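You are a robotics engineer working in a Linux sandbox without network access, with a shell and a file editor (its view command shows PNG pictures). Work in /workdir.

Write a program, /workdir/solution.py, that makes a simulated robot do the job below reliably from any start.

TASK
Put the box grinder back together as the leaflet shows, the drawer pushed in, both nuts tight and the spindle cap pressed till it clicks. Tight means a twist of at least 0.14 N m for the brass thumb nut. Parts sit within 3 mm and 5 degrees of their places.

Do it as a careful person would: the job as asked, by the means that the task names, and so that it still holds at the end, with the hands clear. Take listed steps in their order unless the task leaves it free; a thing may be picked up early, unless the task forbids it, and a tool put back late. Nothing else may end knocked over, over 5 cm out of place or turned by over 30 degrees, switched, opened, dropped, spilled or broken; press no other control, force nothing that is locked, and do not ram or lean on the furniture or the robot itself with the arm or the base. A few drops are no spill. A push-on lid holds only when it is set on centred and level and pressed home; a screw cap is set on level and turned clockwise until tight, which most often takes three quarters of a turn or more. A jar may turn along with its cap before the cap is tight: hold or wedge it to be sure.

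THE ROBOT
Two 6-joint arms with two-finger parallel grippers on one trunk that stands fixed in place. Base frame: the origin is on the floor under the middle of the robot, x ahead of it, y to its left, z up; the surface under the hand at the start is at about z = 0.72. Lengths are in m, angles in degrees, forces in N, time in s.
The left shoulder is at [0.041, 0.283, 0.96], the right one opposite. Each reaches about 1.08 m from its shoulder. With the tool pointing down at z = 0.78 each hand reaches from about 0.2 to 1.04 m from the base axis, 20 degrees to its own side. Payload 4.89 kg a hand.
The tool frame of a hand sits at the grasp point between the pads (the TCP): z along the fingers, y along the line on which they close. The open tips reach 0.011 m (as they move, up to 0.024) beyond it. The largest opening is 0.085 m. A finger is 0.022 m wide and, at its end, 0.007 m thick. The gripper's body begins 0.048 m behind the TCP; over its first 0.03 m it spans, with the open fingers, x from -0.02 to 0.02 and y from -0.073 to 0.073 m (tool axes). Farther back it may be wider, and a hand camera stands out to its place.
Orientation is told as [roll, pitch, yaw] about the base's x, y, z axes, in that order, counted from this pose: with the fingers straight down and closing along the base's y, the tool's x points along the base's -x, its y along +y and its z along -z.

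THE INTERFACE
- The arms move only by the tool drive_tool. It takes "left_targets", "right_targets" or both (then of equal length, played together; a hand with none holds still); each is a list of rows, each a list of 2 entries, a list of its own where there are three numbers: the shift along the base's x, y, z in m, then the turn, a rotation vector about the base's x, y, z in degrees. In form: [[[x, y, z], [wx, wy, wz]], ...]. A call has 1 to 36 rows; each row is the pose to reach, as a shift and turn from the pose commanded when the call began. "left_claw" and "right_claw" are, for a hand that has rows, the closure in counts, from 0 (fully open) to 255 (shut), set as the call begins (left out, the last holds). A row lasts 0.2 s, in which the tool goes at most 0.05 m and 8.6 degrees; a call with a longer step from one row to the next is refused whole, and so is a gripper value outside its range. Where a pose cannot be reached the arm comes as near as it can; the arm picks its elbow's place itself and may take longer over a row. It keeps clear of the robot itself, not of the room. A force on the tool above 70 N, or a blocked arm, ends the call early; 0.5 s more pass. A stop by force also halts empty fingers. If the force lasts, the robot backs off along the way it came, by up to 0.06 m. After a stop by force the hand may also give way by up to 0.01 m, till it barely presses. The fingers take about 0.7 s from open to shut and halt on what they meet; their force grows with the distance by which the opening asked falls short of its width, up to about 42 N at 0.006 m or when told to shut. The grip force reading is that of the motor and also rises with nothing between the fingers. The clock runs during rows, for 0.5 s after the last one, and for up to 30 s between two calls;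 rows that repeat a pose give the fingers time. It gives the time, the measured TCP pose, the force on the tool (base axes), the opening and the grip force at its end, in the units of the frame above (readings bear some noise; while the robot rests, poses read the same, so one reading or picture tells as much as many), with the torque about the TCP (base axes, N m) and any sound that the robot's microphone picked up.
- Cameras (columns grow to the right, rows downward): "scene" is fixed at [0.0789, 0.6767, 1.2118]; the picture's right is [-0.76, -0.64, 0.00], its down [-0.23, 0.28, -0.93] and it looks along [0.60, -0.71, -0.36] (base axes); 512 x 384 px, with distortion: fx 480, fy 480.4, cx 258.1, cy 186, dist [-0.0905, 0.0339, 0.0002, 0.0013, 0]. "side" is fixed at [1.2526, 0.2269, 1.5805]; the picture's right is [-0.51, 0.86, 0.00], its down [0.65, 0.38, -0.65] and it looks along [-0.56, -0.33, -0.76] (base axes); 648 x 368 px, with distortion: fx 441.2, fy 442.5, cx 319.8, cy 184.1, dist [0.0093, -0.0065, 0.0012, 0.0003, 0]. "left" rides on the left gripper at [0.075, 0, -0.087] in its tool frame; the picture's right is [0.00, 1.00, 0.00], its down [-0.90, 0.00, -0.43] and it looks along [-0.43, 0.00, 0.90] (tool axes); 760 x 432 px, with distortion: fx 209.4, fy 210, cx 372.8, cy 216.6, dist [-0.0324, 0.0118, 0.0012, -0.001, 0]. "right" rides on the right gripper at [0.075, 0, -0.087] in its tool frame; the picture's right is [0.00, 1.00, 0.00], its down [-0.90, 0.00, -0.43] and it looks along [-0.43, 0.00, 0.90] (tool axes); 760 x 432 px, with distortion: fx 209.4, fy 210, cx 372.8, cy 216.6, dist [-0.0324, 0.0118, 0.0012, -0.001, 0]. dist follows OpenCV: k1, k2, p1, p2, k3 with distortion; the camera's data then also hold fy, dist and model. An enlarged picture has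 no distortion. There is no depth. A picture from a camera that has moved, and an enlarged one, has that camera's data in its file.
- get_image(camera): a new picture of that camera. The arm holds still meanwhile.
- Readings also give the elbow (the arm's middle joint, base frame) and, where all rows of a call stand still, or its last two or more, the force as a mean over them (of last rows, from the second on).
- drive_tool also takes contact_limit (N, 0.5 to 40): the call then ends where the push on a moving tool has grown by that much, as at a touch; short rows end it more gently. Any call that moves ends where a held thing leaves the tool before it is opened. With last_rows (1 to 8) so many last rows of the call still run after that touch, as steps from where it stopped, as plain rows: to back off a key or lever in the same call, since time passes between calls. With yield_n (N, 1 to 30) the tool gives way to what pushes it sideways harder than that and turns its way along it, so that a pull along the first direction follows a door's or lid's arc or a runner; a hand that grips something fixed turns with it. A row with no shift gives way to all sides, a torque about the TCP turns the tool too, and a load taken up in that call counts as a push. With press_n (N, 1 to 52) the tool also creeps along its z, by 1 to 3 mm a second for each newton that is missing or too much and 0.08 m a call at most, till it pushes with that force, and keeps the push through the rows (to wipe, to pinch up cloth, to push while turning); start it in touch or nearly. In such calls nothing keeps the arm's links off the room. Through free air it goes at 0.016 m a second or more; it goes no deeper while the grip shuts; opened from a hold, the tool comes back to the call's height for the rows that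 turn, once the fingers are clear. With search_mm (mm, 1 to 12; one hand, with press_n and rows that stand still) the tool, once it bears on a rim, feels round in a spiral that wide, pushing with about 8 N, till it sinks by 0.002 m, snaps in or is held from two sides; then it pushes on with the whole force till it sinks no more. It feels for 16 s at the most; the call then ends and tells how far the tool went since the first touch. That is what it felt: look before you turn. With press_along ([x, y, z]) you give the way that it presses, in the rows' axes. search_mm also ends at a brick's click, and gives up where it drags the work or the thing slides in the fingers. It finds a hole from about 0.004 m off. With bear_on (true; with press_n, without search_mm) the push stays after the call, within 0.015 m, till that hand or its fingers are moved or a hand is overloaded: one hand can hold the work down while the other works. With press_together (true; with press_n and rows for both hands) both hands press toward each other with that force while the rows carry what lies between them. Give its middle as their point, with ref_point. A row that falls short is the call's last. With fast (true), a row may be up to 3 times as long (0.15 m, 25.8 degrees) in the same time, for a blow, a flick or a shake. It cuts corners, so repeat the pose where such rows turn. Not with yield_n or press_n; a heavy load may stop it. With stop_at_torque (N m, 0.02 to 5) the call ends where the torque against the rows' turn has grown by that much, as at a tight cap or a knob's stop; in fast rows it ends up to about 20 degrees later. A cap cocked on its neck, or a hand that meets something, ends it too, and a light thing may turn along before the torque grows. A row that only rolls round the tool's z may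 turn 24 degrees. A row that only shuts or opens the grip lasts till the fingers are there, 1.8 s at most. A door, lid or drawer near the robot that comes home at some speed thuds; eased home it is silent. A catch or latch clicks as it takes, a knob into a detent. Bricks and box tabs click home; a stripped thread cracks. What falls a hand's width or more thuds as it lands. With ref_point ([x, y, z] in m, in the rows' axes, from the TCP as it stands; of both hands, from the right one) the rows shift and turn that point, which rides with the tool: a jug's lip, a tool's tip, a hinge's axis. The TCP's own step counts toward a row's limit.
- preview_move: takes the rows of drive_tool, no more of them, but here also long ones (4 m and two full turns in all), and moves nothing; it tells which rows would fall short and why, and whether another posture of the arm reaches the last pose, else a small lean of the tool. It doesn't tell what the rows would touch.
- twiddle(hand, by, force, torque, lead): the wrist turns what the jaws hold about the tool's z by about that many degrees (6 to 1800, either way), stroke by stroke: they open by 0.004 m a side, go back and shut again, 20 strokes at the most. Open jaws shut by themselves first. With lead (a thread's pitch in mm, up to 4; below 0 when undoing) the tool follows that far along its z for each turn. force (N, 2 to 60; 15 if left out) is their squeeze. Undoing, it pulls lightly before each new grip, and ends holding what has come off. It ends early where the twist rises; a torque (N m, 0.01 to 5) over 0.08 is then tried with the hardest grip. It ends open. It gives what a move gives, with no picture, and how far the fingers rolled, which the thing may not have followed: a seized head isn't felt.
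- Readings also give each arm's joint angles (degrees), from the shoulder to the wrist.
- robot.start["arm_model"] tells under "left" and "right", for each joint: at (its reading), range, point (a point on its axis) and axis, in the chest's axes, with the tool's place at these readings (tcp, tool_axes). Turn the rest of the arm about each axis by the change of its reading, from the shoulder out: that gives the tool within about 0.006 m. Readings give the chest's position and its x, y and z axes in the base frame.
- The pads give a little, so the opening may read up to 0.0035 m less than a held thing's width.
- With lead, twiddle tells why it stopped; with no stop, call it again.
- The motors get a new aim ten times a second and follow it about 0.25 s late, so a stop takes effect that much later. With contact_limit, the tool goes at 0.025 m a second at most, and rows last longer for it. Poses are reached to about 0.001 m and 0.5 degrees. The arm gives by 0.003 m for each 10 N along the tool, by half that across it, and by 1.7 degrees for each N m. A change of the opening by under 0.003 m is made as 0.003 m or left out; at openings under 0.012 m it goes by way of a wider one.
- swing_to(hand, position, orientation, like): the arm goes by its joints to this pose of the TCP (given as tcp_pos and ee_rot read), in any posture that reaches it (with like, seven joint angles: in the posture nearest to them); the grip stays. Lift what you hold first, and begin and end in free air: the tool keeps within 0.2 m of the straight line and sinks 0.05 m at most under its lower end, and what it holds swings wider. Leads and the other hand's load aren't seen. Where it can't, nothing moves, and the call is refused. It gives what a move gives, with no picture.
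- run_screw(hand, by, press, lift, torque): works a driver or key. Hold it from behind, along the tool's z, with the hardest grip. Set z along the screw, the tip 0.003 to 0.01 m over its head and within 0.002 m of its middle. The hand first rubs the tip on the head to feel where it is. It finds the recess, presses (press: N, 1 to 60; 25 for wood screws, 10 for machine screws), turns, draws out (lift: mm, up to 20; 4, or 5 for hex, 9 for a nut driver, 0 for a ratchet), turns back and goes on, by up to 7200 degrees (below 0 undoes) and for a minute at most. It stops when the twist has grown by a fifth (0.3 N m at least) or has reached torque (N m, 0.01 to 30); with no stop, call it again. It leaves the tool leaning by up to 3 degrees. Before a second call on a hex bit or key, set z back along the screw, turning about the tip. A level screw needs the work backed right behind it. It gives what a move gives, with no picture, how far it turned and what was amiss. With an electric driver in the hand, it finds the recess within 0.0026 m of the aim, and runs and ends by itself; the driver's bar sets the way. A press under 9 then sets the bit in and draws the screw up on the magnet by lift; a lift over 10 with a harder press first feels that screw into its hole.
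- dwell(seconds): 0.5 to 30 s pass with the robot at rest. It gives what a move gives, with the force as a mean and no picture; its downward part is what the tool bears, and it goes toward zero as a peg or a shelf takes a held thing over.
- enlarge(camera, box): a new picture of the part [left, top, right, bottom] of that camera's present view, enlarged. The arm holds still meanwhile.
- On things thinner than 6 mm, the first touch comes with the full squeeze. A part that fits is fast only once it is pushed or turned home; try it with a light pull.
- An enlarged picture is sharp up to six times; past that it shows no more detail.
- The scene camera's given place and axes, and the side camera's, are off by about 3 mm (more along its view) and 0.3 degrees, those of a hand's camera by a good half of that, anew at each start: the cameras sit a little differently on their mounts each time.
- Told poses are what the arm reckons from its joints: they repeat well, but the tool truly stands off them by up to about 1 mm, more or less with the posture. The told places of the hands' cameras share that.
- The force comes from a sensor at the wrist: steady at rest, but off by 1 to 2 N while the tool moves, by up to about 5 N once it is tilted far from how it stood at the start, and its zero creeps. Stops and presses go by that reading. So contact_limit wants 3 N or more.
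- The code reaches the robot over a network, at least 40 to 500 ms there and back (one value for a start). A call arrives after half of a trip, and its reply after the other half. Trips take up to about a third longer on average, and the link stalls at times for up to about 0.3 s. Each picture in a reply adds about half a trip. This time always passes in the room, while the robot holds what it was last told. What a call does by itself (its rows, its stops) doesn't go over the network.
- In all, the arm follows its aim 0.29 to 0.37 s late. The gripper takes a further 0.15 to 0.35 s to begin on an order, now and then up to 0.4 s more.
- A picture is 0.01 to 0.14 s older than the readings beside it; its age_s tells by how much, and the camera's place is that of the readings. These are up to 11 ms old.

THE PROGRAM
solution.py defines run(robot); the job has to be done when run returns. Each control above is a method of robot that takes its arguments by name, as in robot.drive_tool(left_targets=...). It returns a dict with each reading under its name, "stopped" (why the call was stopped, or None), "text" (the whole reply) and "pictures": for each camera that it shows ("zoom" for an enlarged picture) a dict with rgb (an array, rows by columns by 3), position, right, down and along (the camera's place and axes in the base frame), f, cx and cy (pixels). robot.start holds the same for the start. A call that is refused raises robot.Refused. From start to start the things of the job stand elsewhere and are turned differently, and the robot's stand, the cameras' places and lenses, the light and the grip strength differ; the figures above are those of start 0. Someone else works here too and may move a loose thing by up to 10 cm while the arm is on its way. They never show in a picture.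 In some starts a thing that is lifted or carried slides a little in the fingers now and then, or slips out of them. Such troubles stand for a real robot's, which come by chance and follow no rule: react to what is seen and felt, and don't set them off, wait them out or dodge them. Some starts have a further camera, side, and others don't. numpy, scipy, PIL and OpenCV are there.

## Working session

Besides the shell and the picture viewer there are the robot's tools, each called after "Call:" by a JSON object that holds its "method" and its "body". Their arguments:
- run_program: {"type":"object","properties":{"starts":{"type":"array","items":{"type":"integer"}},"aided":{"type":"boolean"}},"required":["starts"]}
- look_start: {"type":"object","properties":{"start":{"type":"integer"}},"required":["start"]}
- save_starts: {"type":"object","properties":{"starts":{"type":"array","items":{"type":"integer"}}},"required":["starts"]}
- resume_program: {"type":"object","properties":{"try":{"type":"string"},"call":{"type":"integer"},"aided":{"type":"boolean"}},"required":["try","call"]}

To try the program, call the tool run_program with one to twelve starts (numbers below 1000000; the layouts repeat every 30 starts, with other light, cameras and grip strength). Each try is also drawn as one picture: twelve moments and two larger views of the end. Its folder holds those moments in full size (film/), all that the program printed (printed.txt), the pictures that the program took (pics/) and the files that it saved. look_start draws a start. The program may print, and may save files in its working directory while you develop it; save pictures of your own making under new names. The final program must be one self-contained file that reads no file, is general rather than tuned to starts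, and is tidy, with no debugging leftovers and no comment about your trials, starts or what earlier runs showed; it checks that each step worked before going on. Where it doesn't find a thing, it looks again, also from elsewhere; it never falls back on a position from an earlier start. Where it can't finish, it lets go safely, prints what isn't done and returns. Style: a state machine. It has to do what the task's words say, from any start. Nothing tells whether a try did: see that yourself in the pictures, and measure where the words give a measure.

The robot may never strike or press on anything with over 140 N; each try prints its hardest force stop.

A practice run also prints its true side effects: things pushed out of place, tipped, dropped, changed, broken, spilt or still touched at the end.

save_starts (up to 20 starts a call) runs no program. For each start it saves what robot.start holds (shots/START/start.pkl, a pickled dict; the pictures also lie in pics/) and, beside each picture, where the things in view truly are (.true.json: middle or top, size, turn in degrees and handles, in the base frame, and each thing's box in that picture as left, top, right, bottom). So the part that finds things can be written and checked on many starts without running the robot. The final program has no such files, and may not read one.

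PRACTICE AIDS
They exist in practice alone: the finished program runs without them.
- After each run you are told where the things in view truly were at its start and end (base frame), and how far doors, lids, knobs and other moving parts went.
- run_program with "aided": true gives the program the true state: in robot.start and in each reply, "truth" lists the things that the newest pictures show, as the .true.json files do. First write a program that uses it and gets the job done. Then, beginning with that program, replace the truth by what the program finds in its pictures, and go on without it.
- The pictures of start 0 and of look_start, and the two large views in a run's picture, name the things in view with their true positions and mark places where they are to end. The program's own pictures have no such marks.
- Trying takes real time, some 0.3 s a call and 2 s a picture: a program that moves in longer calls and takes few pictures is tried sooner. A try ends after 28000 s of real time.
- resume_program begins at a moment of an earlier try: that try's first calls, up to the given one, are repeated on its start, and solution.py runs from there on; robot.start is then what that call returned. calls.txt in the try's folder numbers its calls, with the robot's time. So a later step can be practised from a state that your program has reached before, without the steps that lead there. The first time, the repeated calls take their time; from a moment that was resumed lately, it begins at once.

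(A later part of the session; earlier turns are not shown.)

```bash
cd /workdir && ls && wc -l src/*.py exp/*.py && cat build.sh && cat src/a_geom.py src/b_models.py
```

```text
build.sh
exp
mont.py
pics
runs
shots
solution.py
src
start0
tab.py
tab.txt
v
   306 src/a_geom.py
   157 src/b_models.py
   169 src/c_vision.py
   162 src/d_arm.py
   134 src/e_world.py
   184 src/f_find.py
   173 src/g_look.py
    28 exp/c1.py
    19 exp/c2.py
    50 exp/collect.py
    70 exp/d1.py
    51 exp/dev.py
     8 exp/ds.py
    15 exp/e1.py
    27 exp/e2.py
    55 exp/e3.py
    45 exp/lib0.py
    29 exp/m2.py
    97 exp/meas.py
     6 exp/n1.py
     5 exp/p1.py
    44 exp/p2.py
    18 exp/p3.py
     9 exp/p4.py
    15 exp/s1.py
     8 exp/s2.py
    16 exp/s3.py
    15 exp/t_look.py
    41 exp/tri.py
    32 exp/vl.py
  1988 total
#!/bin/bash
# usage: build.sh [extra files]  -> solution.py
cd /workdir; cat src/[a-z]_*.py "$@" > solution.py; python3 -c "import ast;ast.parse(open('solution.py').read())"
import collections
import functools
import itertools
import operator

import cv2
import numpy as np
from scipy.spatial.transform import Rotation

MM = 1e-3
X, Y, Z = np.eye(3)
first = operator.itemgetter(0)


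# ---------------------------------------------------------------- poses (4 x 4 matrices)

def unit(v):
    v = np.asarray(v, float)
    return v / np.maximum(np.linalg.norm(v, axis=-1, keepdims=True), 1e-12)


def turn(vector):
    """Rotation matrix of a rotation vector in degrees."""
    return cv2.Rodrigues(np.radians(np.asarray(vector, float)))[0]


def turn_of(R):
    """Rotation vector, in degrees, of a rotation matrix."""
    return np.degrees(Rotation.from_matrix(R[:3, :3]).as_rotvec())


def turn_between(a, b):
    """The shortest rotation that takes direction a to direction b."""
    axis = np.cross(a, b)
    if np.linalg.norm(axis) < 1e-9:
        return np.eye(3) if a @ b > 0 else turn(180 * unit(np.cross(a, [.6, .7, .1])))
    return turn(unit(axis) * angle(a, b))


def turn_size(A, B):
    """The angle between two poses."""
    return float(np.degrees(np.arccos(np.clip(((A[:3, :3] * B[:3, :3]).sum() - 1) / 2, -1, 1))))


def angle(a, b):
    return float(np.degrees(np.arctan2(np.linalg.norm(np.cross(a, b)), np.dot(a, b))))


def heading(v):
    return float(np.degrees(np.arctan2(v[1], v[0])))


def wrap(a, period=360):
    return (a + period / 2) % period - period / 2


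def pose(p=(0, 0, 0), R=None):
    T = np.eye(4)
    T[:3, 3] = p
    if R is not None:
        T[:3, :3] = R
    return T


def inv(T):
    return pose(-T[:3, :3].T @ T[:3, 3], T[:3, :3].T)


def apply(T, points):
    return np.asarray(points, float) @ T[:3, :3].T + T[:3, 3]


def shifted(T, shift):
    return pose(T[:3, 3] + shift, T[:3, :3])


def turned(T, R, pivot):
    return pose(pivot + R @ (T[:3, 3] - pivot), R @ T[:3, :3])


def mean_pose(poses):
    mean = np.mean(poses, axis=0)
    u, _, vt = np.linalg.svd(mean[:3, :3])
    return pose(mean[:3, 3], u @ vt)


def camera_pose(data):
    return mean_pose([pose(data['position'], np.stack([data['right'], data['down'], data['along']], axis=1))])


# ---------------------------------------------------------------- solid shapes

class Shape:
    """A rigid body of blocks and turned pieces. It is described in mm and answers in m."""

    def __init__(self, spacing=2.0):
        self.spacing = spacing
        self.blocks, self.block_stuff = [], []      # corners lo, hi
        self.bands, self.band_stuff = [], []        # cone surfaces: origin, axis, r0, h0, r1, h1, gap
        self.turned = []                            # origin, axis, profile
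        self.lines = []                             # points, tangents, outward directions

    def _steps(self, length):
        n = max(2, int(round(length / self.spacing)))
        return (np.arange(n) + .5) / n

    def line(self, a, b, out=(0, 0, 1)):
        a, b = np.array(a, float), np.array(b, float)
        s = self._steps(np.linalg.norm(b - a))[:, None]
        self.lines.append(np.hstack([(a + s * (b - a)) * MM, 0 * s + unit(b - a), 0 * s + unit(out)]))
        return self

    def circle(self, at, r, axis=Z, out=(0, 1), gap=0):
        e1, e2 = self._across(axis)
        a = 2 * np.pi * self._steps(max(2 * np.pi * r, 10 * self.spacing))[:, None]
        a = a[np.abs(np.cos(a[:, 0])) <= np.cos(np.radians(gap))]
        radial = np.cos(a) * e1 + np.sin(a) * e2
        self.lines.append(np.hstack([(np.array(at) + r * radial) * MM, np.cross(axis, radial),
                                     unit(out[0] * radial + out[1] * axis)]))
        return self

    def rectangle(self, x0, x1, y0, y1, z, up=1):
        corners = [(x0, y0, z), (x1, y0, z), (x1, y1, z), (x0, y1, z)]
        for i in range(4):
            self.line(corners[i - 1], corners[i], (0, 0, up))
        return self

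    def block(self, stuff, x0, x1, y0, y1, z0, z1, edges=True):
        ends = np.sort([[x0, y0, z0], [x1, y1, z1]], axis=0).astype(float)
        self.blocks.append(ends * MM)
        self.block_stuff.append(stuff)
        if edges:
            for k, (i, j) in itertools.product(range(3), itertools.product((0, 1), repeat=2)):
                a, out = ends[0].copy(), np.zeros(3)
                for axis, side in (((k + 1) % 3, i), ((k + 2) % 3, j)):
                    out[axis] = 2 * side - 1
                    a[axis] = ends[side, axis]
                b = a.copy()
                b[k] = ends[1, k]
                self.line(a, b, out)
        return self

    def lathe(self, stuff, profile, at=(0, 0, 0), axis=Z, gap=0, smooth=()):
        """Turn a profile of (radius, height), running out along the bottom and back in along the top.
        gap cuts two opposite sectors out; smooth lists the corners that show no edge."""
        profile, at = np.array(profile, float), np.array(at, float)
        self.turned.append((at * MM, axis, profile * MM))
        step = np.roll(profile, -1, 0) - profile
        normal = unit(step[:, ::-1] * [1, -1])
        for i, (r, h) in enumerate(profile):
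            r1, h1 = profile[(i + 1) % len(profile)]
            if r > 0 or r1 > 0:
                self.bands.append([*(at * MM), *axis, r * MM, h * MM, r1 * MM, h1 * MM, np.cos(np.radians(gap))])
                self.band_stuff.append(stuff)
            if r > 0 and i not in smooth:
                self.circle(at + h * axis, r, axis, normal[i] + normal[i - 1], gap)
            for a in (gap, -gap, 180 + gap, 180 - gap) if gap else ():
                radial = turn(a * axis) @ self._across(axis)[0]
                self.line(at + r * radial + h * axis, at + r1 * radial + h1 * axis,
                          normal[i, 0] * radial + normal[i, 1] * axis)
        return self

    def rod(self, stuff, r, h0, h1, at=(0, 0, 0), axis=Z):
        return self.lathe(stuff, [(0, h0), (r, h0), (r, h1), (0, h1)], at, axis)

    @staticmethod
    def _across(axis):
        e1 = X if abs(axis[0]) < .9 else Y
        return e1, np.cross(axis, e1)

    def done(self):
        self.blocks = np.array(self.blocks).reshape(-1, 2, 3)
        self.bands = np.array(self.bands).reshape(-1, 11)
        self.lines = np.vstack(self.lines) if self.lines else np.zeros((0, 9))
        self.stuff = np.array(self.block_stuff + self.band_stuff)
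        hull = [np.array(list(itertools.product(*b.T))) for b in self.blocks]
        a = np.radians(np.arange(0, 360, 15))[:, None]
        for at, axis, profile in self.turned:
            e1, e2 = self._across(axis)
            hull += [at + h * axis + r * (np.cos(a) * e1 + np.sin(a) * e2) for r, h in profile if r > 0]
        self.hull = np.vstack(hull)
        self.middle = (self.hull.min(0) + self.hull.max(0)) / 2
        self.radius = np.linalg.norm(self.hull - self.middle, axis=1).max()
        return self

    def skin(self):
        """Points all over the surface, a few mm apart."""
        step = max(2 * MM, self.radius / 16)
        lo, hi = self.hull.min(0), self.hull.max(0)
        grid = np.stack(np.meshgrid(*[np.linspace(a, b, int((b - a) / step) + 2) for a, b in zip(lo, hi)]), -1).reshape(-1, 3)
        grid = grid[np.abs(self.distance(grid)) < step / 2]
        d = self.distance(grid)
        slope = unit(np.stack([self.distance(grid + 1e-5 * e) - d for e in (X, Y, Z)], axis=1))
        return np.vstack([grid - d[:, None] * slope, self.lines[::2, :3], self.hull[::3]])

    def cast(self, start, way):
        """For rays (start, unit way): the distance to each surface of the shape, inf where it is missed."""
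        start, way = start[:, None], way[:, None]
        found = []
        with np.errstate(all='ignore'):
            if len(self.blocks):
                a, b = (self.blocks[:, 0] - start) / way, (self.blocks[:, 1] - start) / way
                near, far = np.minimum(a, b).max(2), np.maximum(a, b).min(2)
                found.append(np.where((far > near) & (far > 0), np.maximum(near, 0), np.inf))
            if len(self.bands):
                axis, (r0, h0, r1, h1, gap) = self.bands[:, 3:6], self.bands[:, 6:].T
                o = start - self.bands[:, :3]
                oh, wh = (o * axis).sum(2), (way * axis).sum(2)
                oo, ow, ww = (o * o).sum(2) - oh * oh, (o * way).sum(2) - oh * wh, 1 - wh * wh
                flat = np.abs(h1 - h0) < 1e-7
                slope = (r1 - r0) / np.where(flat, 1, h1 - h0)
                ro, rw = r0 + slope * (oh - h0), slope * wh
                a, b = ww - rw * rw, ow - ro * rw
                root = np.sqrt(b * b - a * (oo - ro * ro))
                best = np.full(oh.shape, np.inf)
                for sign in (-1, 1):
                    t = np.where(flat, (h0 - oh) / wh, (sign * root - b) / a)
                    r = np.sqrt(np.abs(oo + 2 * ow * t + ww * t * t))
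                    s = np.where(flat, (r - r0) / (r1 - r0), (oh + wh * t - h0) / (h1 - h0))
                    hit = (t > 0) & (s >= 0) & (s <= 1) & ((gap == 1) | (np.abs(o[..., 0] + way[..., 0] * t) <= gap * r))
                    best = np.where(hit, np.minimum(best, t), best)
                found.append(best)
        return np.hstack(found)

    def hides(self, points, eye):
        """Which of these points lie behind the shape as seen from the eye."""
        way = eye - points
        length = np.linalg.norm(way, axis=1)
        way /= length[:, None]
        near = np.linalg.norm(np.cross(self.middle - points, way), axis=1) < self.radius
        hidden = np.zeros(len(points), bool)
        if near.any():
            hidden[near] = self.cast(points[near], way[near]).min(1) < length[near]
        return hidden

    def face(self, eye, n=16):
        """Points spread evenly over what an eye sees of the shape, and what each is made of."""
        ahead = unit(self.middle - eye)
        e1 = unit(np.cross(ahead, [.53, .31, .79]))
        a, b = (np.mgrid[:n, :n].reshape(2, -1, 1) * 2 + 1 - n) / n * self.radius
        way = unit(self.middle + a * e1 + b * np.cross(ahead, e1) - eye)
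        depth = self.cast(eye + 0 * way, way)
        hit = np.isfinite(depth.min(1))
        return eye + way[hit] * depth[hit].min(1, keepdims=True), self.stuff[depth[hit].argmin(1)]

    def bulk(self):
        """How many points face() gives, on average."""
        return np.mean([len(self.face(self.middle + unit(way) * .3, 32)[0]) for way in (Z, X + Z, Y + Z)]) / 4

    def outline(self, eye):
        """The lines along which the round surfaces turn away from the eye."""
        found = []
        for band in self.bands:
            at, axis, (r0, h0, r1, h1, gap) = band[:3], band[3:6], band[6:]
            length = np.hypot(r1 - r0, h1 - h0)
            if h1 - h0 < 1e-7 or length < .6 * self.spacing * MM:
                continue
            nr, nh = (h1 - h0) / length, (r0 - r1) / length
            height = (eye - at) @ axis
            e1 = eye - at - height * axis
            off = np.linalg.norm(e1)
            reach = nr * r0 + nh * (h0 - height)
            if abs(reach) >= nr * off:
                continue
            e1, c = e1 / off, reach / (nr * off)
            e2 = np.array([axis[1] * e1[2] - axis[2] * e1[1], axis[2] * e1[0] - axis[0] * e1[2],
                           axis[0] * e1[1] - axis[1] * e1[0]])
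            s = self._steps(length / MM)[:, None]
            for sign in (-1, 1):
                radial = c * e1 + sign * np.sqrt(1 - c * c) * e2
                if gap == 1 or abs(radial[0]) <= gap:
                    step = (r1 - r0) * radial + (h1 - h0) * axis
                    found.append(np.hstack([at + r0 * radial + h0 * axis + s * step, 0 * s + step / length,
                                            0 * s + nr * radial + nh * axis]))
        return found

    def edges(self, eye, most=None):
        """Points and tangents of the edges that an eye (in the shape's frame) sees."""
        lines = np.vstack([self.lines] + self.outline(eye))
        if most and len(lines) > most:
            lines = lines[np.linspace(0, len(lines) - 1, most).astype(int)]
        way = unit(eye - lines[:, :3])
        seen = ~self.hides(lines[:, :3] + .15 * MM * lines[:, 6:] + .5 * MM * way, eye)
        seen &= np.abs((way * lines[:, 3:6]).sum(1)) < .97
        return lines[seen, :3], lines[seen, 3:6]

    def distance(self, points):
        """Signed distance of points to the shape."""
        best = np.full(len(points), np.inf)
        for lo, hi in self.blocks:
            d = np.maximum(lo - points, points - hi)
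            best = np.minimum(best, np.linalg.norm(np.maximum(d, 0), axis=1) + np.minimum(d.max(1), 0))
        for at, axis, profile in self.turned:
            h = (points - at) @ axis
            q = np.stack([np.linalg.norm(points - at - h[:, None] * axis, axis=1), h], 1)[:, None] - profile
            step = np.roll(profile, -1, 0) - profile
            s = np.clip((q * step).sum(2) / (step * step).sum(1), 0, 1)
            gap = np.linalg.norm(q - s[..., None] * step, axis=2)
            gap[:, (profile[:, 0] == 0) & (step[:, 0] == 0)] = np.inf
            with np.errstate(all='ignore'):
                along = q[..., 1] / step[:, 1]
                crossings = ((q[..., 1] >= 0) != (q[..., 1] >= step[:, 1])) & (along * step[:, 0] > q[..., 0])
            best = np.minimum(best, gap.min(1) * np.where(crossings.sum(1) % 2, -1, 1))
        return best


# ---------------------------------------------------------------- the parts of the grinder

WALNUT, PINE, BLACK, STEEL, WHITE, GREEN, BRASS, GREY, BLUE = range(9)

# mean and spread of each material's log(red / green), log(green / blue) and log(green), against the work board's
COLOURS = np.array([[.36, .24, -.15, .05, .06, .35], [.18, .30, .18, .05, .07, .40], [.01, -.01, -.70, .06, .06, .25],
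                    [.03, .04, .15, .06, .07, .45], [.01, .03, .65, .05, .06, .25], [-.58, .06, -.3, .22, .09, .50],
                    [.27, .85, -.05, .10, .24, .70], [.00, .00, -.03, .05, .06, .25], [-.28, -.15, -.1, .09, .07, .40]],
                   np.float32)

BOX_FLOOR, BOX_TOP, BOSS_TOP, STUD_TOP = 7.0, 67.0, 76.9, 93.0      # heights above the box's foot, mm
STUD = 48.0                                                         # the studs stand at +-(STUD, STUD)


def box_shape():
    s = Shape(3).block(WALNUT, -61.7, 61.7, -61.7, 61.7, 0, BOX_FLOOR).block(WALNUT, -61.7, 61.7, -61.7, 61.7, 57, BOX_TOP)
    s.block(WALNUT, -36.3, 36.3, 36, 51.7, BOX_FLOOR, 57, edges=False).line((-51.7, 51.7, BOX_FLOOR), (51.7, 51.7, BOX_FLOOR))
    s.spacing = 2
    for k in (-1, 1):
        s.block(WALNUT, 36.3 * k, 51.7 * k, -51.7, 51.7, BOX_FLOOR, 57, edges=False)
        corners = [(51.7 * k, 51.7), (51.7 * k, -51.7), (36.3 * k, -51.7), (36.3 * k, 0)]
        for a, b in itertools.pairwise(corners):
            s.line((*a, BOX_FLOOR), (*b, BOX_FLOOR))
            s.line((*a, BOX_FLOOR), (*a, 57), (k * np.sign(abs(a[0]) - 44), np.sign(a[1]), 0))
        s.rod(BLACK, 7.9, BOX_TOP, BOSS_TOP, (k * STUD, k * STUD, 0))
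        s.lathe(STEEL, [(0, BOSS_TOP), (3, BOSS_TOP), (3, STUD_TOP - 1), (0, STUD_TOP)], (k * STUD, k * STUD, 0), smooth=(2,))
        s.rectangle(-8.8, 8.8, 6.2 * k, 11.8 * k, BOX_TOP)
    s.circle((0, 0, BOX_TOP), 3.15)
    return s.lathe(BLACK, [(20.55, BOX_TOP), (27.85, BOX_TOP), (27.85, BOSS_TOP), (20.55, BOSS_TOP)], gap=15.3).done()


def drawer_shape():
    s = Shape(2.5).block(PINE, -41.7, 41.7, -38.7, -31, 0, 44.2)
    for x0, x1, y0, y1, z1 in ((-35, 35, -31, 55, 4), (-35, -30.5, -31, 55, 39), (30.5, 35, -31, 55, 39),
                               (-35, 35, 50.2, 55, 39), (-35, 35, -31, -26, 39)):
        s.block(PINE, x0, x1, y0, y1, 0, z1, edges=False)
    s.rectangle(-35, 35, -31, 54.9, 39).rectangle(-30.5, 30.5, -26, 50.2, 39)
    s.rectangle(-30.3, 30.3, -25.8, 50, 4.2).rectangle(-35.1, 35.1, -31, 55.1, .3)
    for k in (-1, 1):
        s.line((35 * k, 55, 0), (35 * k, 55, 39), (k, 1, 0))
    s.spacing = 1.5
    return s.lathe(WALNUT, [(0, 38.7), (4, 38.7), (4, 46.4), (7.9, 46.4), (7.9, 56), (6, 57.8), (0, 57.8)], (0, 0, 23.5), -Y).done()


def ring_shape():
    s = Shape(2).lathe(WHITE, [(12.9, 0), (20, 0), (20, 19.6), (12.9, 19.6)])
    s.spacing = 1
    return s.block(WHITE, 19.3, 26, -4.65, 4.65, 0, 8.9).block(WHITE, -19.3, -26, -4.65, 4.65, 0, 8.9).done()


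def spindle_shape():
    s = Shape(1.5).rod(STEEL, 2.5, 0, 9).lathe(WHITE, [(0, 9), (12.1, 9), (12.1, 11.7), (6.5, 28), (0, 28)], smooth=(2,))
    s.lathe(STEEL, [(0, 28), (6.5, 28), (6.5, 49.8), (3.9, 49.8), (3.9, 62), (0, 62)])
    return s.block(STEEL, -2.82, 2.82, -2.82, 2.82, 62, 77).rod(STEEL, 2.35, 77, 86.5).done()


def hopper_shape():
    s = Shape(2.5).lathe(GREEN, [(20.3, 0), (24.2, 0), (24.2, 9), (37.5, 37.4), (34.35, 37.4), (20.3, 9)])
    for k in (-1, 1):
        s.block(GREEN, 22.7 * k, 78.4 * k, -8.9, 8.9, 0, 3.1).block(GREEN, 7 * k, 33.5 * k, -5, 5, 32, 37.4)
    s.spacing = 1.5
    s.circle((68, 0, 3.1), 3.45).circle((-68, 0, 3.1), 3.45)
    return s.lathe(BRASS, [(4.25, 32), (8.5, 32), (8.5, 43), (4.25, 43)]).done()


def nut_shape():
    return Shape(1.2).lathe(BRASS, [(3.3, 0), (6.8, 0), (6.8, 4), (10.9, 4), (10.9, 13.7), (3.3, 13.7)]).done()


def crank_shape():
    s = Shape(1.5).block(STEEL, -8.9, 8.9, -8.9, 8.9, 0, 13.6).block(STEEL, 8.9, 79.9, -5.9, 5.9, 0, 2.7)
    s.rectangle(-3, 3, -3, 3, 13.6).rectangle(-3, 3, -3, 3, 0, up=-1)
    return s.lathe(PINE, [(0, 5.7), (11, 5.7), (11, 27.8), (8, 30.8), (0, 30.8)], (72, 0, 0)).done()


def cap_shape():
    profile = [(2.6, 0), (9, 0), (9, 9.4), (8.4, 12.5), (4.5, 15.4), (0, 16.2), (0, 9), (2.4, 9)]
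    return Shape(1.2).lathe(BLACK, profile, smooth=(4, 7)).done()


def doorway_shape():
    """Just those edges of the box that show where its opening is."""
    s = Shape(1.5).block(WALNUT, -36, 36, -50, 0, 0, 1, edges=False)
    for x in (-36.3, 36.3):
        s.line((x, -51.7, BOX_FLOOR + 3), (x, -51.7, 50), -Y).line((x, -48, BOX_FLOOR), (x, -20, BOX_FLOOR))
    return s.done()


def stand_shape():
    return Shape(1.5).lathe(PINE, [(2.9, 0), (16, 0), (16, 10), (2.9, 10)]).done()


def board_shape():
    return Shape(6).block(GREY, -150, 150, -310, 310, -9, 0, edges=False).rectangle(-146.5, 146.5, -306.5, 306.5, 0).done()


def leaflet_shape():
    s = Shape(4).block(WHITE, 0, 70, -210, 210, 0, 297, edges=False).block(WHITE, 0, 170, -210, 210, 0, 160, edges=False)
    for a, b in itertools.pairwise([(0, -210, 297), (0, -210, 0), (0, 210, 0), (0, 210, 297)]):
        s.line(a, b, -X)
    return s.done()


SHAPES = dict(doorway=doorway_shape(), stand=stand_shape(), board=board_shape(), leaflet=leaflet_shape(),
              box=box_shape(), drawer=drawer_shape(), ring=ring_shape(), spindle=spindle_shape(),
              hopper=hopper_shape(), nut=nut_shape(), crank=crank_shape(), cap=cap_shape())

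# the ways in which a part can lie: its direction that points up, and after how many degrees of turning it looks the same
RESTS = dict(box=[(Z, 180)], drawer=[(Z, 360)], hopper=[(Z, 180)], stand=[(Z, 0)],
             ring=[(Z, 180), (-Z, 180), (Y, 360)],
             spindle=[(Z, 0), (X - .13 * Z, 360)],
             nut=[(Z, 0), (-Z, 0), (X, 360), (X + Z, 360)],
             crank=[(Z, 360), (Y, 360), (-Y, 360), (.23 * X - Z, 360)],
             cap=[(Z, 0), (-Z, 0), (X, 360)])


# ---------------------------------------------------------------- the gripper, in the tool frame

OPEN = .0852
DOWN = np.diag([-1., 1., -1.])


def tip_reach(width):
    """How far the finger tips reach beyond the TCP at this opening."""
    return np.sqrt(.0575 ** 2 - (width / 2 - .0057) ** 2) - .033


@functools.lru_cache(None)
def gripper_shape(width_mm, with_camera=True):
    h, t = width_mm / 2, tip_reach(width_mm * MM) / MM
    s = Shape()
    for k in (-1, 1):
        for x, y0, y1, z0, z1 in ((11, h, h + 7.3, t - 37.5, t), (7.5, h + 7.3, h + 13.5, t - 37.5, t - 7.5),
                                  (14, h, h + 15, t - 56, t - 37.5), (14, h + 15, h + 31, t - 58, t - 43),
                                  (14, h + 10, 44 + .69 * h, t - 72, t - 58), (14, 30, 63 + .24 * h, -95, t - 72),
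                                  (20, 5, h + 14, -80, t - 56)):
            s.block(BLACK, -x, x, y0 * k, y1 * k, z0, z1, edges=False)
    s.block(BLACK, -20, 20, -38, 38, -100, -48, edges=False).block(BLACK, -30, 30, -38, 38, -100, -80, edges=False)
    if with_camera:
        s.block(BLACK, -38, 38, -38, 38, -205, -100, edges=False).block(BLACK, -56, -30, -20, 20, -140, -84, edges=False)
        s.block(BLACK, 38, 100, -18, 18, -126, -84, edges=False)
    return s.done()


def pads_shape(width):
    """The edges of the finger pads that the hand's own camera sees."""
    h, t = width / 2 / MM, tip_reach(width) / MM
    s = Shape(1.5)
    for k in (-1, 1):
        s.block(BLACK, -10, 10, (h + 1) * k, (h + 6) * k, t - 36, t - 4, edges=False)
        for a, b in (((11, 6.77, -36), (11, 6.77, -6)), ((11, 1.66, -36), (11, 1.66, -6)), ((11, 2.1, -37.05), (11, 6.3, -37.05)),
                     ((11, 2.2, -2.87), (11, 6.3, -2.87)), ((-11, .15, -36), (-11, .15, -7)), ((-5, .15, .53), (5, .15, .53)),
                     ((-11, .2, -36.95), (-11, 1.6, -36.95))):
            s.line(*((np.array([a, b]) + [0, h, t]) * [1, k, 1]), X)
    return s.done()
```

```bash
cd /workdir && cat src/c_vision.py src/d_arm.py
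```

```text
# ---------------------------------------------------------------- pictures

class View:
    """A picture, with the place of its camera and the solids that may stand in its way."""

    def __init__(self, data, camera, solids, tint):
        self.rgb, self.f, self.centre = data['rgb'], data['f'], np.array([data['cx'], data['cy']])
        self.camera, self.solids, self.tint = camera, solids, tint
        self.size = np.array(self.rgb.shape[1::-1])
        self.log = cv2.GaussianBlur(np.log(self.rgb.astype(np.float32) + 12), (0, 0), .8)

    @property
    def eye(self):
        return self.camera[:3, 3]

    def project(self, points):
        q = (points - self.eye) @ self.camera[:3, :3]
        return q[..., :2] / np.maximum(q[..., 2:], 1e-3) * self.f + self.centre

    def on_plane(self, uv, height):
        way = np.concatenate([(uv - self.centre) / self.f, np.ones_like(uv[..., :1])], -1) @ self.camera[:3, :3].T
        return self.eye + way * (height - self.eye[2]) / np.minimum(way[..., 2:], -1e-3)

    def pixel(self, point):
        """The size of a pixel at a point."""
        return abs((point - self.eye) @ self.camera[:3, 2]) / self.f

    def within(self, uv, margin=3):
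        return ((uv > margin) & (uv < self.size - 1 - margin)).all(-1)

    def sees(self, points, others=()):
        seen = self.within(self.project(points))
        for shape, T in (*self.solids, *others):
            seen[seen] = ~shape.hides(apply(inv(T), points[seen]), apply(inv(T), self.eye))
        return seen

    def edge_points(self, shape, T, others=(), most=500):
        """The points of a shape's edges that show here, their pixels, and the edges' normals in the picture."""
        points, tangents = shape.edges(apply(inv(T), self.eye), most)
        points, tangents = apply(T, points), tangents @ T[:3, :3].T
        seen = self.sees(points, others)
        points, tangents = points[seen], tangents[seen]
        uv = self.project(points)
        return points, uv, unit(self.project(points + 1e-4 * tangents) - uv)[:, ::-1] * [1, -1]

    def find_edges(self, uv, normals, reach):
        """How far along its normal the likeliest edge lies from each pixel, and how clear it is (0 to 1)."""
        steps = np.arange(-reach - 1.5, reach + 1.6, .5)
        across = uv[:, None] + steps[:, None] * normals[:, None]
        profile = sum(sample(self.log, across + k * normals[:, None, ::-1] * [1, -1]) for k in (-2, 0, 2)) / 3
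        slope = np.linalg.norm(profile[:, 2:] - profile[:, :-2], axis=2)
        peak = (slope[:, 1:-1] >= slope[:, 2:]) & (slope[:, 1:-1] > slope[:, :-2])
        merit = peak * np.minimum(slope[:, 1:-1], .25) * np.exp(-2 * (steps[2:-2] / reach) ** 2)
        i, j = np.arange(len(uv)), merit.argmax(1)
        a, b, c = slope[i, j], slope[i, j + 1], slope[i, j + 2]
        offset = steps[j + 2] + .25 * (a - c) / np.minimum(a - 2 * b + c, -1e-6)
        return np.clip(offset, -reach, reach), np.clip((b - .02) / .08, 0, 1) * peak[i, j]

    def uncovered(self, others):
        """1 where the picture shows neither the gripper nor these solids."""
        mask = np.ones(self.size[::-1], np.float32)
        pieces = [(np.array(list(itertools.product(*block.T))), T) for shape, T in self.solids for block in shape.blocks]
        for corners, T in pieces + [(shape.hull, T) for shape, T in others]:
            corners = apply(T, corners)
            corners = corners[(corners - self.eye) @ self.camera[:3, 2] > .005]
            if len(corners):
                cv2.fillConvexPoly(mask, cv2.convexHull(self.project(corners).astype(np.int32)), 0)
        return cv2.erode(mask, np.ones((7, 7)))

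    def likeness(self, logs):
        """How much each of these pixel values looks like each material (0 to 1)."""
        colour = (chroma(logs) - self.tint)[..., None, :]
        return np.exp(-.5 * (((colour - COLOURS[:, :3]) / COLOURS[:, 3:]) ** 2).sum(-1))


def chroma(logs):
    return np.stack([logs[..., 0] - logs[..., 1], logs[..., 1] - logs[..., 2], logs[..., 1]], -1)


def tint_of(views):
    """The colour that the work board has in these pictures, judged by the wooden table."""
    colour = np.vstack([chroma(view.log[::5, ::5]).reshape(-1, 3) for view in views])
    wood = np.array([.24, .38, 0])
    for spread in (.15, .08, .05):
        wood = np.median(colour[np.linalg.norm(colour[:, :2] - wood[:2], axis=1) < spread], 0)
    return (wood - [.19, .30, .28]).astype(np.float32)


def edge_maps(logs):
    """For eight directions of an edge's normal, how clearly such an edge shows at or next to each pixel."""
    gx, gy = (cv2.Sobel(logs, cv2.CV_32F, *d, scale=.25) for d in ((1, 0), (0, 1)))
    slopes = [np.linalg.norm(gx * np.cos(a) + gy * np.sin(a), axis=2) for a in np.arange(8, dtype=np.float32) * np.pi / 8]
    maps = [np.clip((slopes[k] - slopes[k - 4] - .02) / .15, 0, 1) * (slopes[k] > 2 * slopes[k - 4]) for k in range(8)]
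    return np.stack([.5 * cv2.GaussianBlur(cv2.dilate(m, np.ones((3, 3))), (0, 0), 1) + .5 * cv2.blur(m, (2, 2)) for m in maps], -1)


def edge_bins(normals):
    return np.round(np.arctan2(normals[:, 1], normals[:, 0]) * 8 / np.pi).astype(int) % 8


def sample(image, uv):
    uv = uv.astype(np.float32)
    return cv2.remap(image, uv[..., 0], uv[..., 1], cv2.INTER_LINEAR, borderMode=cv2.BORDER_REPLICATE)


def fit(shape, T, views, doubt, reach, others=(), axes=np.eye(3), wobble=.3):
    """Move a shape till its edges lie on those in the pictures.
    doubt: how far off T may be, along and about the axes (mm, degrees); reach: the same for its edges (mm);
    wobble: how far each camera may stand off its told place (mm)."""
    total = np.zeros(6 + 3 * len(views))
    firmness = np.array([*doubt] + [wobble] * 3 * len(views), float) ** -2
    for k in range(6):
        rows, gaps, clear, scales = [], [], [], []
        pivot = apply(T, shape.middle)
        for i, view in enumerate(views):
            shift = total[6 + 3 * i:9 + 3 * i] * MM
            points, uv, normals = view.edge_points(shape, shifted(T, shift), others)
            if len(points) < 6:
                continue
            pixels = max(3, min(40, reach * MM / view.pixel(pivot)) * .62 ** k)
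            gap, weight = view.find_edges(uv, normals, pixels)
            slope = np.stack([((view.project(points + 1e-2 * MM * e) - uv) * normals).sum(1) / 1e-2 for e in (X, Y, Z)], 1)
            row = np.zeros((len(points), len(total)))
            row[:, :3] = slope @ axes
            row[:, 3:6] = np.radians(np.cross((points - pivot - shift) / MM, slope)) @ axes
            row[:, 6 + 3 * i:9 + 3 * i] = slope
            rows.append(row)
            gaps.append(gap)
            clear.append(weight)
            scales.append(np.full(len(gap), pixels / 3.5))
        if not rows:
            break
        J, gap, clear, scale = np.vstack(rows), np.hstack(gaps), np.hstack(clear), np.hstack(scales)
        step = np.zeros(len(total))
        for _ in range(6):
            weight = clear / (1 + ((gap - J @ step) / scale) ** 2) / (6 * scale ** 2)
            step = np.linalg.solve(J.T @ (J * weight[:, None]) + np.diag(firmness), J.T @ (weight * gap) - firmness * total)
        total += step
        T = shifted(turned(T, turn(axes @ step[3:6]), pivot), axes @ step[:3] * MM)
    return T


def edge_support(shape, T, view, others=()):
    """For each point of a shape's edges that the picture should show, how clearly it does (0 to 1)."""
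    _, uv, normals = view.edge_points(shape, T, others)
    if len(uv) < 6:
        return np.zeros(0)
    slack = max(1.2, np.clip(shape.radius / 60, .3 * MM, .8 * MM) / view.pixel(apply(T, shape.middle)))
    gap, clear = view.find_edges(uv, normals, 2.5 * slack)
    return np.sqrt(clear) * np.exp(-.5 * (gap / slack) ** 2)


def agreement(shape, T, views, others=()):
    """The share of a shape's edges that show in the pictures."""
    support = np.hstack([edge_support(shape, T, view, others) for view in views])
    return float(support.mean()) if len(support) else 0.0


def true_mount(view, tool, width):
    """Where a hand's camera sits in the tool frame, judged by the finger pads in its picture."""
    shape = pads_shape(width)
    points, _, normals = view.edge_points(shape, tool)
    shifts = np.mgrid[-12:13, -12:13, -12:13:2].reshape(3, -1).T * MM / 2
    u, v = np.clip(view.project(points + shifts[:, None]) + .5, 0, view.size - 1).astype(int).transpose(2, 0, 1)
    score = edge_maps(cv2.GaussianBlur(view.log, (0, 0), 1))[v, u, edge_bins(normals)].mean(1)
    seen = fit(shape, shifted(tool, shifts[score.argmax()]), [view], (2, 2, 2, .12, .12, .12), 1.2, wobble=.001)
    return inv(seen) @ view.camera


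# ---------------------------------------------------------------- the arms

ROW_SHIFT, ROW_TURN, MOST_ROWS = .045, 8.0, 36


class Trouble(Exception):
    """A step did not work out."""


class Lost(Trouble):
    """Something can't be found, however long it is looked for."""


class Arm:
    """One arm with its gripper and its camera."""

    def __init__(self, robot, name):
        self.robot, self.name = robot, name
        model = robot.start['arm_model'][name]
        point, axis = np.array(model['point']), np.array(model['axis'])
        self.side = axis[0, 2]
        self.base = robot.start['chest position'] + point[0]
        self.upper, self.fore = (np.linalg.norm(np.cross(point[i] - point[j], axis[1])) for i, j in ((3, 1), (4, 3)))
        self.offset = (point[5] - point[0]) @ axis[1]
        self.wrist = abs((point[6] - point[5]) @ axis[5])
        self.hand = abs((model['tcp'] - point[5]) @ axis[6])
        self.limits = np.array(model['range'])[[0, 1, 3, 4, 5, 6]]
        self.lens = robot.start['pictures'][name]
        self.read(robot.start)
        self.told_mounts = [inv(self.pose) @ camera_pose(self.lens)]
        self.mount = self.told_mounts[0]        # the camera in the tool frame
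        self.tint = None                        # the colour of the work board in its pictures
        self.held = None                        # the thing between the fingers
        self.grip = None                        # its pose in the tool frame

    def read(self, reply):
        R = Rotation.from_euler('xyz', reply[self.name + '_ee_rot'], degrees=True).as_matrix() @ DOWN
        self.pose = self.reading = pose(reply[self.name + '_tcp_pos'], R)
        self.width = reply[self.name + '_gripper_width']
        self.force = np.array(reply.get(self.name + '_mean force', reply[self.name + '_force']))
        self.reply = reply

    def call(self, control, **arguments):
        self.read(getattr(self.robot, control)(**arguments))
        self.carry()
        return self.reply

    def carry(self):
        if self.held:
            self.held.pose = self.pose @ self.grip

    # ------------------------------------------------------------ kinematics

    def posture(self, T):
        """Joint angles, and the places of elbow, wrist joints and flange, at a tool pose; None if out of reach."""
        t = T[:3, 2]
        inner = T[:3, 3] - self.hand * t
        v = inner - self.base
        if np.hypot(*v[:2]) < .25:
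            return None
        azimuth = np.arctan2(v[1], v[0]) - np.arcsin(self.offset / np.hypot(*v[:2]))
        e = np.array([np.cos(azimuth), np.sin(azimuth), 0])
        n = np.array([-e[1], e[0], 0])
        roll = unit([-t[2] * n[1], t[2] * n[0], t[0] * n[1] - t[1] * n[0]])
        outer = inner - self.wrist * roll
        out, up = (outer - self.base) @ e, outer[2] - self.base[2]
        bend = (out ** 2 + up ** 2 - self.upper ** 2 - self.fore ** 2) / (2 * self.upper * self.fore)
        if abs(bend) > np.cos(np.radians(16)) or abs(t @ n) > .9:
            return None
        elbow = np.arccos(bend)
        lift = np.arctan2(out, up) - np.arctan2(self.fore * np.sin(elbow), self.upper + self.fore * bend)
        pitch = np.arctan2(-roll[2], roll @ e)
        spin = np.arctan2(roll @ T[:3, 1], -roll @ T[:3, 0])
        q = np.degrees([self.side * azimuth, lift, elbow, lift + elbow - pitch,
                        np.pi / 2 - self.side * np.arcsin(t @ n), self.side * spin])
        if (q < self.limits[:, 0] + 4).any() or (q > self.limits[:, 1] - 4).any():
            return None
        joint = self.base + self.upper * (np.sin(lift) * e + np.cos(lift) * Z)
        return q, np.array([joint, outer - self.offset * n, outer, inner, T[:3, 3] - .19 * t])

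    def reaches(self, T):
        return self.posture(T) is not None

    def bearing(self, point):
        """The heading from the shoulder to a point."""
        return heading(point - self.base)

    def line(self, start, goal, shift=ROW_SHIFT, degrees=ROW_TURN, pivot=np.zeros(3)):
        """Poses from start to goal, rolling the way that the wrist allows; None if they are out of reach.
        The pivot, a point of the tool frame, goes in a straight line."""
        swing = turn_of(turn_between(start[:3, 2], goal[:3, 2]))
        roll = heading((turn(swing) @ start[:3, :3]).T @ goal[:3, 0])
        a, b = apply(start, pivot), apply(goal, pivot)
        for spin in (roll, roll - np.copysign(360, roll)):
            n = int(np.ceil(max(1, np.linalg.norm(b - a) / shift, np.hypot(spin, np.linalg.norm(swing)) / degrees)))
            path = []
            for s in np.arange(n + 1) / n:
                R = turn(s * swing) @ start[:3, :3] @ turn(s * spin * Z)
                path.append(pose(a + s * (b - a) - R @ pivot, R))
            postures = [self.posture(T) for T in path]
            if all(postures[1:]) and np.abs(np.diff([p[0][5] for p in postures if p])).max(initial=0) < 90:
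                return path[1:]
        return None

    # ------------------------------------------------------------ motion

    def rows(self, path):
        return [[(T[:3, 3] - self.pose[:3, 3]).tolist(), turn_of(T[:3, :3] @ self.pose[:3, :3].T).tolist()] for T in path]

    def follow(self, path, opening=None, **options):
        """Drive through these poses; tells why the arm stopped early, or None."""
        if opening is not None:
            options[self.name + '_claw'] = int(np.clip(round(254 * (1 - opening / OPEN)), 0, 255))
        while path:
            rows = list(itertools.takewhile(lambda row: np.linalg.norm(row[1]) < 170, self.rows(path[:MOST_ROWS])))
            if self.call('drive_tool', **{self.name + '_targets': rows}, **options)['stopped']:
                return self.reply['stopped']
            path = path[len(rows):]
        return None

    def move(self, goal, speed=.2, **options):
        """Go straight to a pose."""
        path = self.line(self.pose, goal, min(ROW_SHIFT, speed * .2))
        if path is None:
            raise Trouble(f'the {self.name} arm does not reach there')
        return self.follow(path + [goal], **options)

    def set_opening(self, width):
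        self.follow([self.pose], opening=width)

    # ------------------------------------------------------------ the camera

    def picture(self, points, zoom=6.0):
        """An enlarged picture that shows all these points."""
        q = apply(inv(self.pose @ self.mount), points)
        q = q[:, :2] / np.maximum(q[:, 2:], .02)
        r2 = np.minimum((q * q).sum(1, keepdims=True), 3)
        uv = q * (1 + self.lens['dist'][0] * r2 + self.lens['dist'][1] * r2 * r2) * self.lens['f']
        uv += [self.lens['cx'], self.lens['cy']]
        size = np.array(self.lens['rgb'].shape[1::-1])
        lo, hi = np.clip(uv.min(0), 0, size), np.clip(uv.max(0), 0, size)
        half = size / 2 * min(1, max(1 / zoom, *((hi - lo) / size)))
        middle = np.clip((lo + hi) / 2, half, size - half)
        box = [int(round(v)) for v in (*(middle - half), *(middle + half))]
        data = self.robot.enlarge(camera=self.name, box=box)['pictures']['zoom']
        self.told_mounts.append(inv(self.reading) @ camera_pose(data))
        self.pose = camera_pose(data) @ inv(mean_pose(self.told_mounts))
        self.carry()
        return View(data, self.pose @ self.mount, [(gripper_shape(round(self.width / MM), False), self.pose)], self.tint)

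    def picture_of(self, point, radius):
        across = (self.pose @ self.mount)[:3, :2].T * radius
        return self.picture(point + np.vstack([across, -across]))

    def calibrate(self):
        """Learn from a picture of the open fingers how the camera really sits."""
        tip, side = tip_reach(OPEN), OPEN / 2 + .012
        view = self.picture(apply(self.pose, [[.011, side, tip + .005], [.011, -side, tip - .055], [.011, side, tip - .055]]))
        view.solids = []
        self.mount = true_mount(view, self.pose, (self.width + OPEN) / 2)
```

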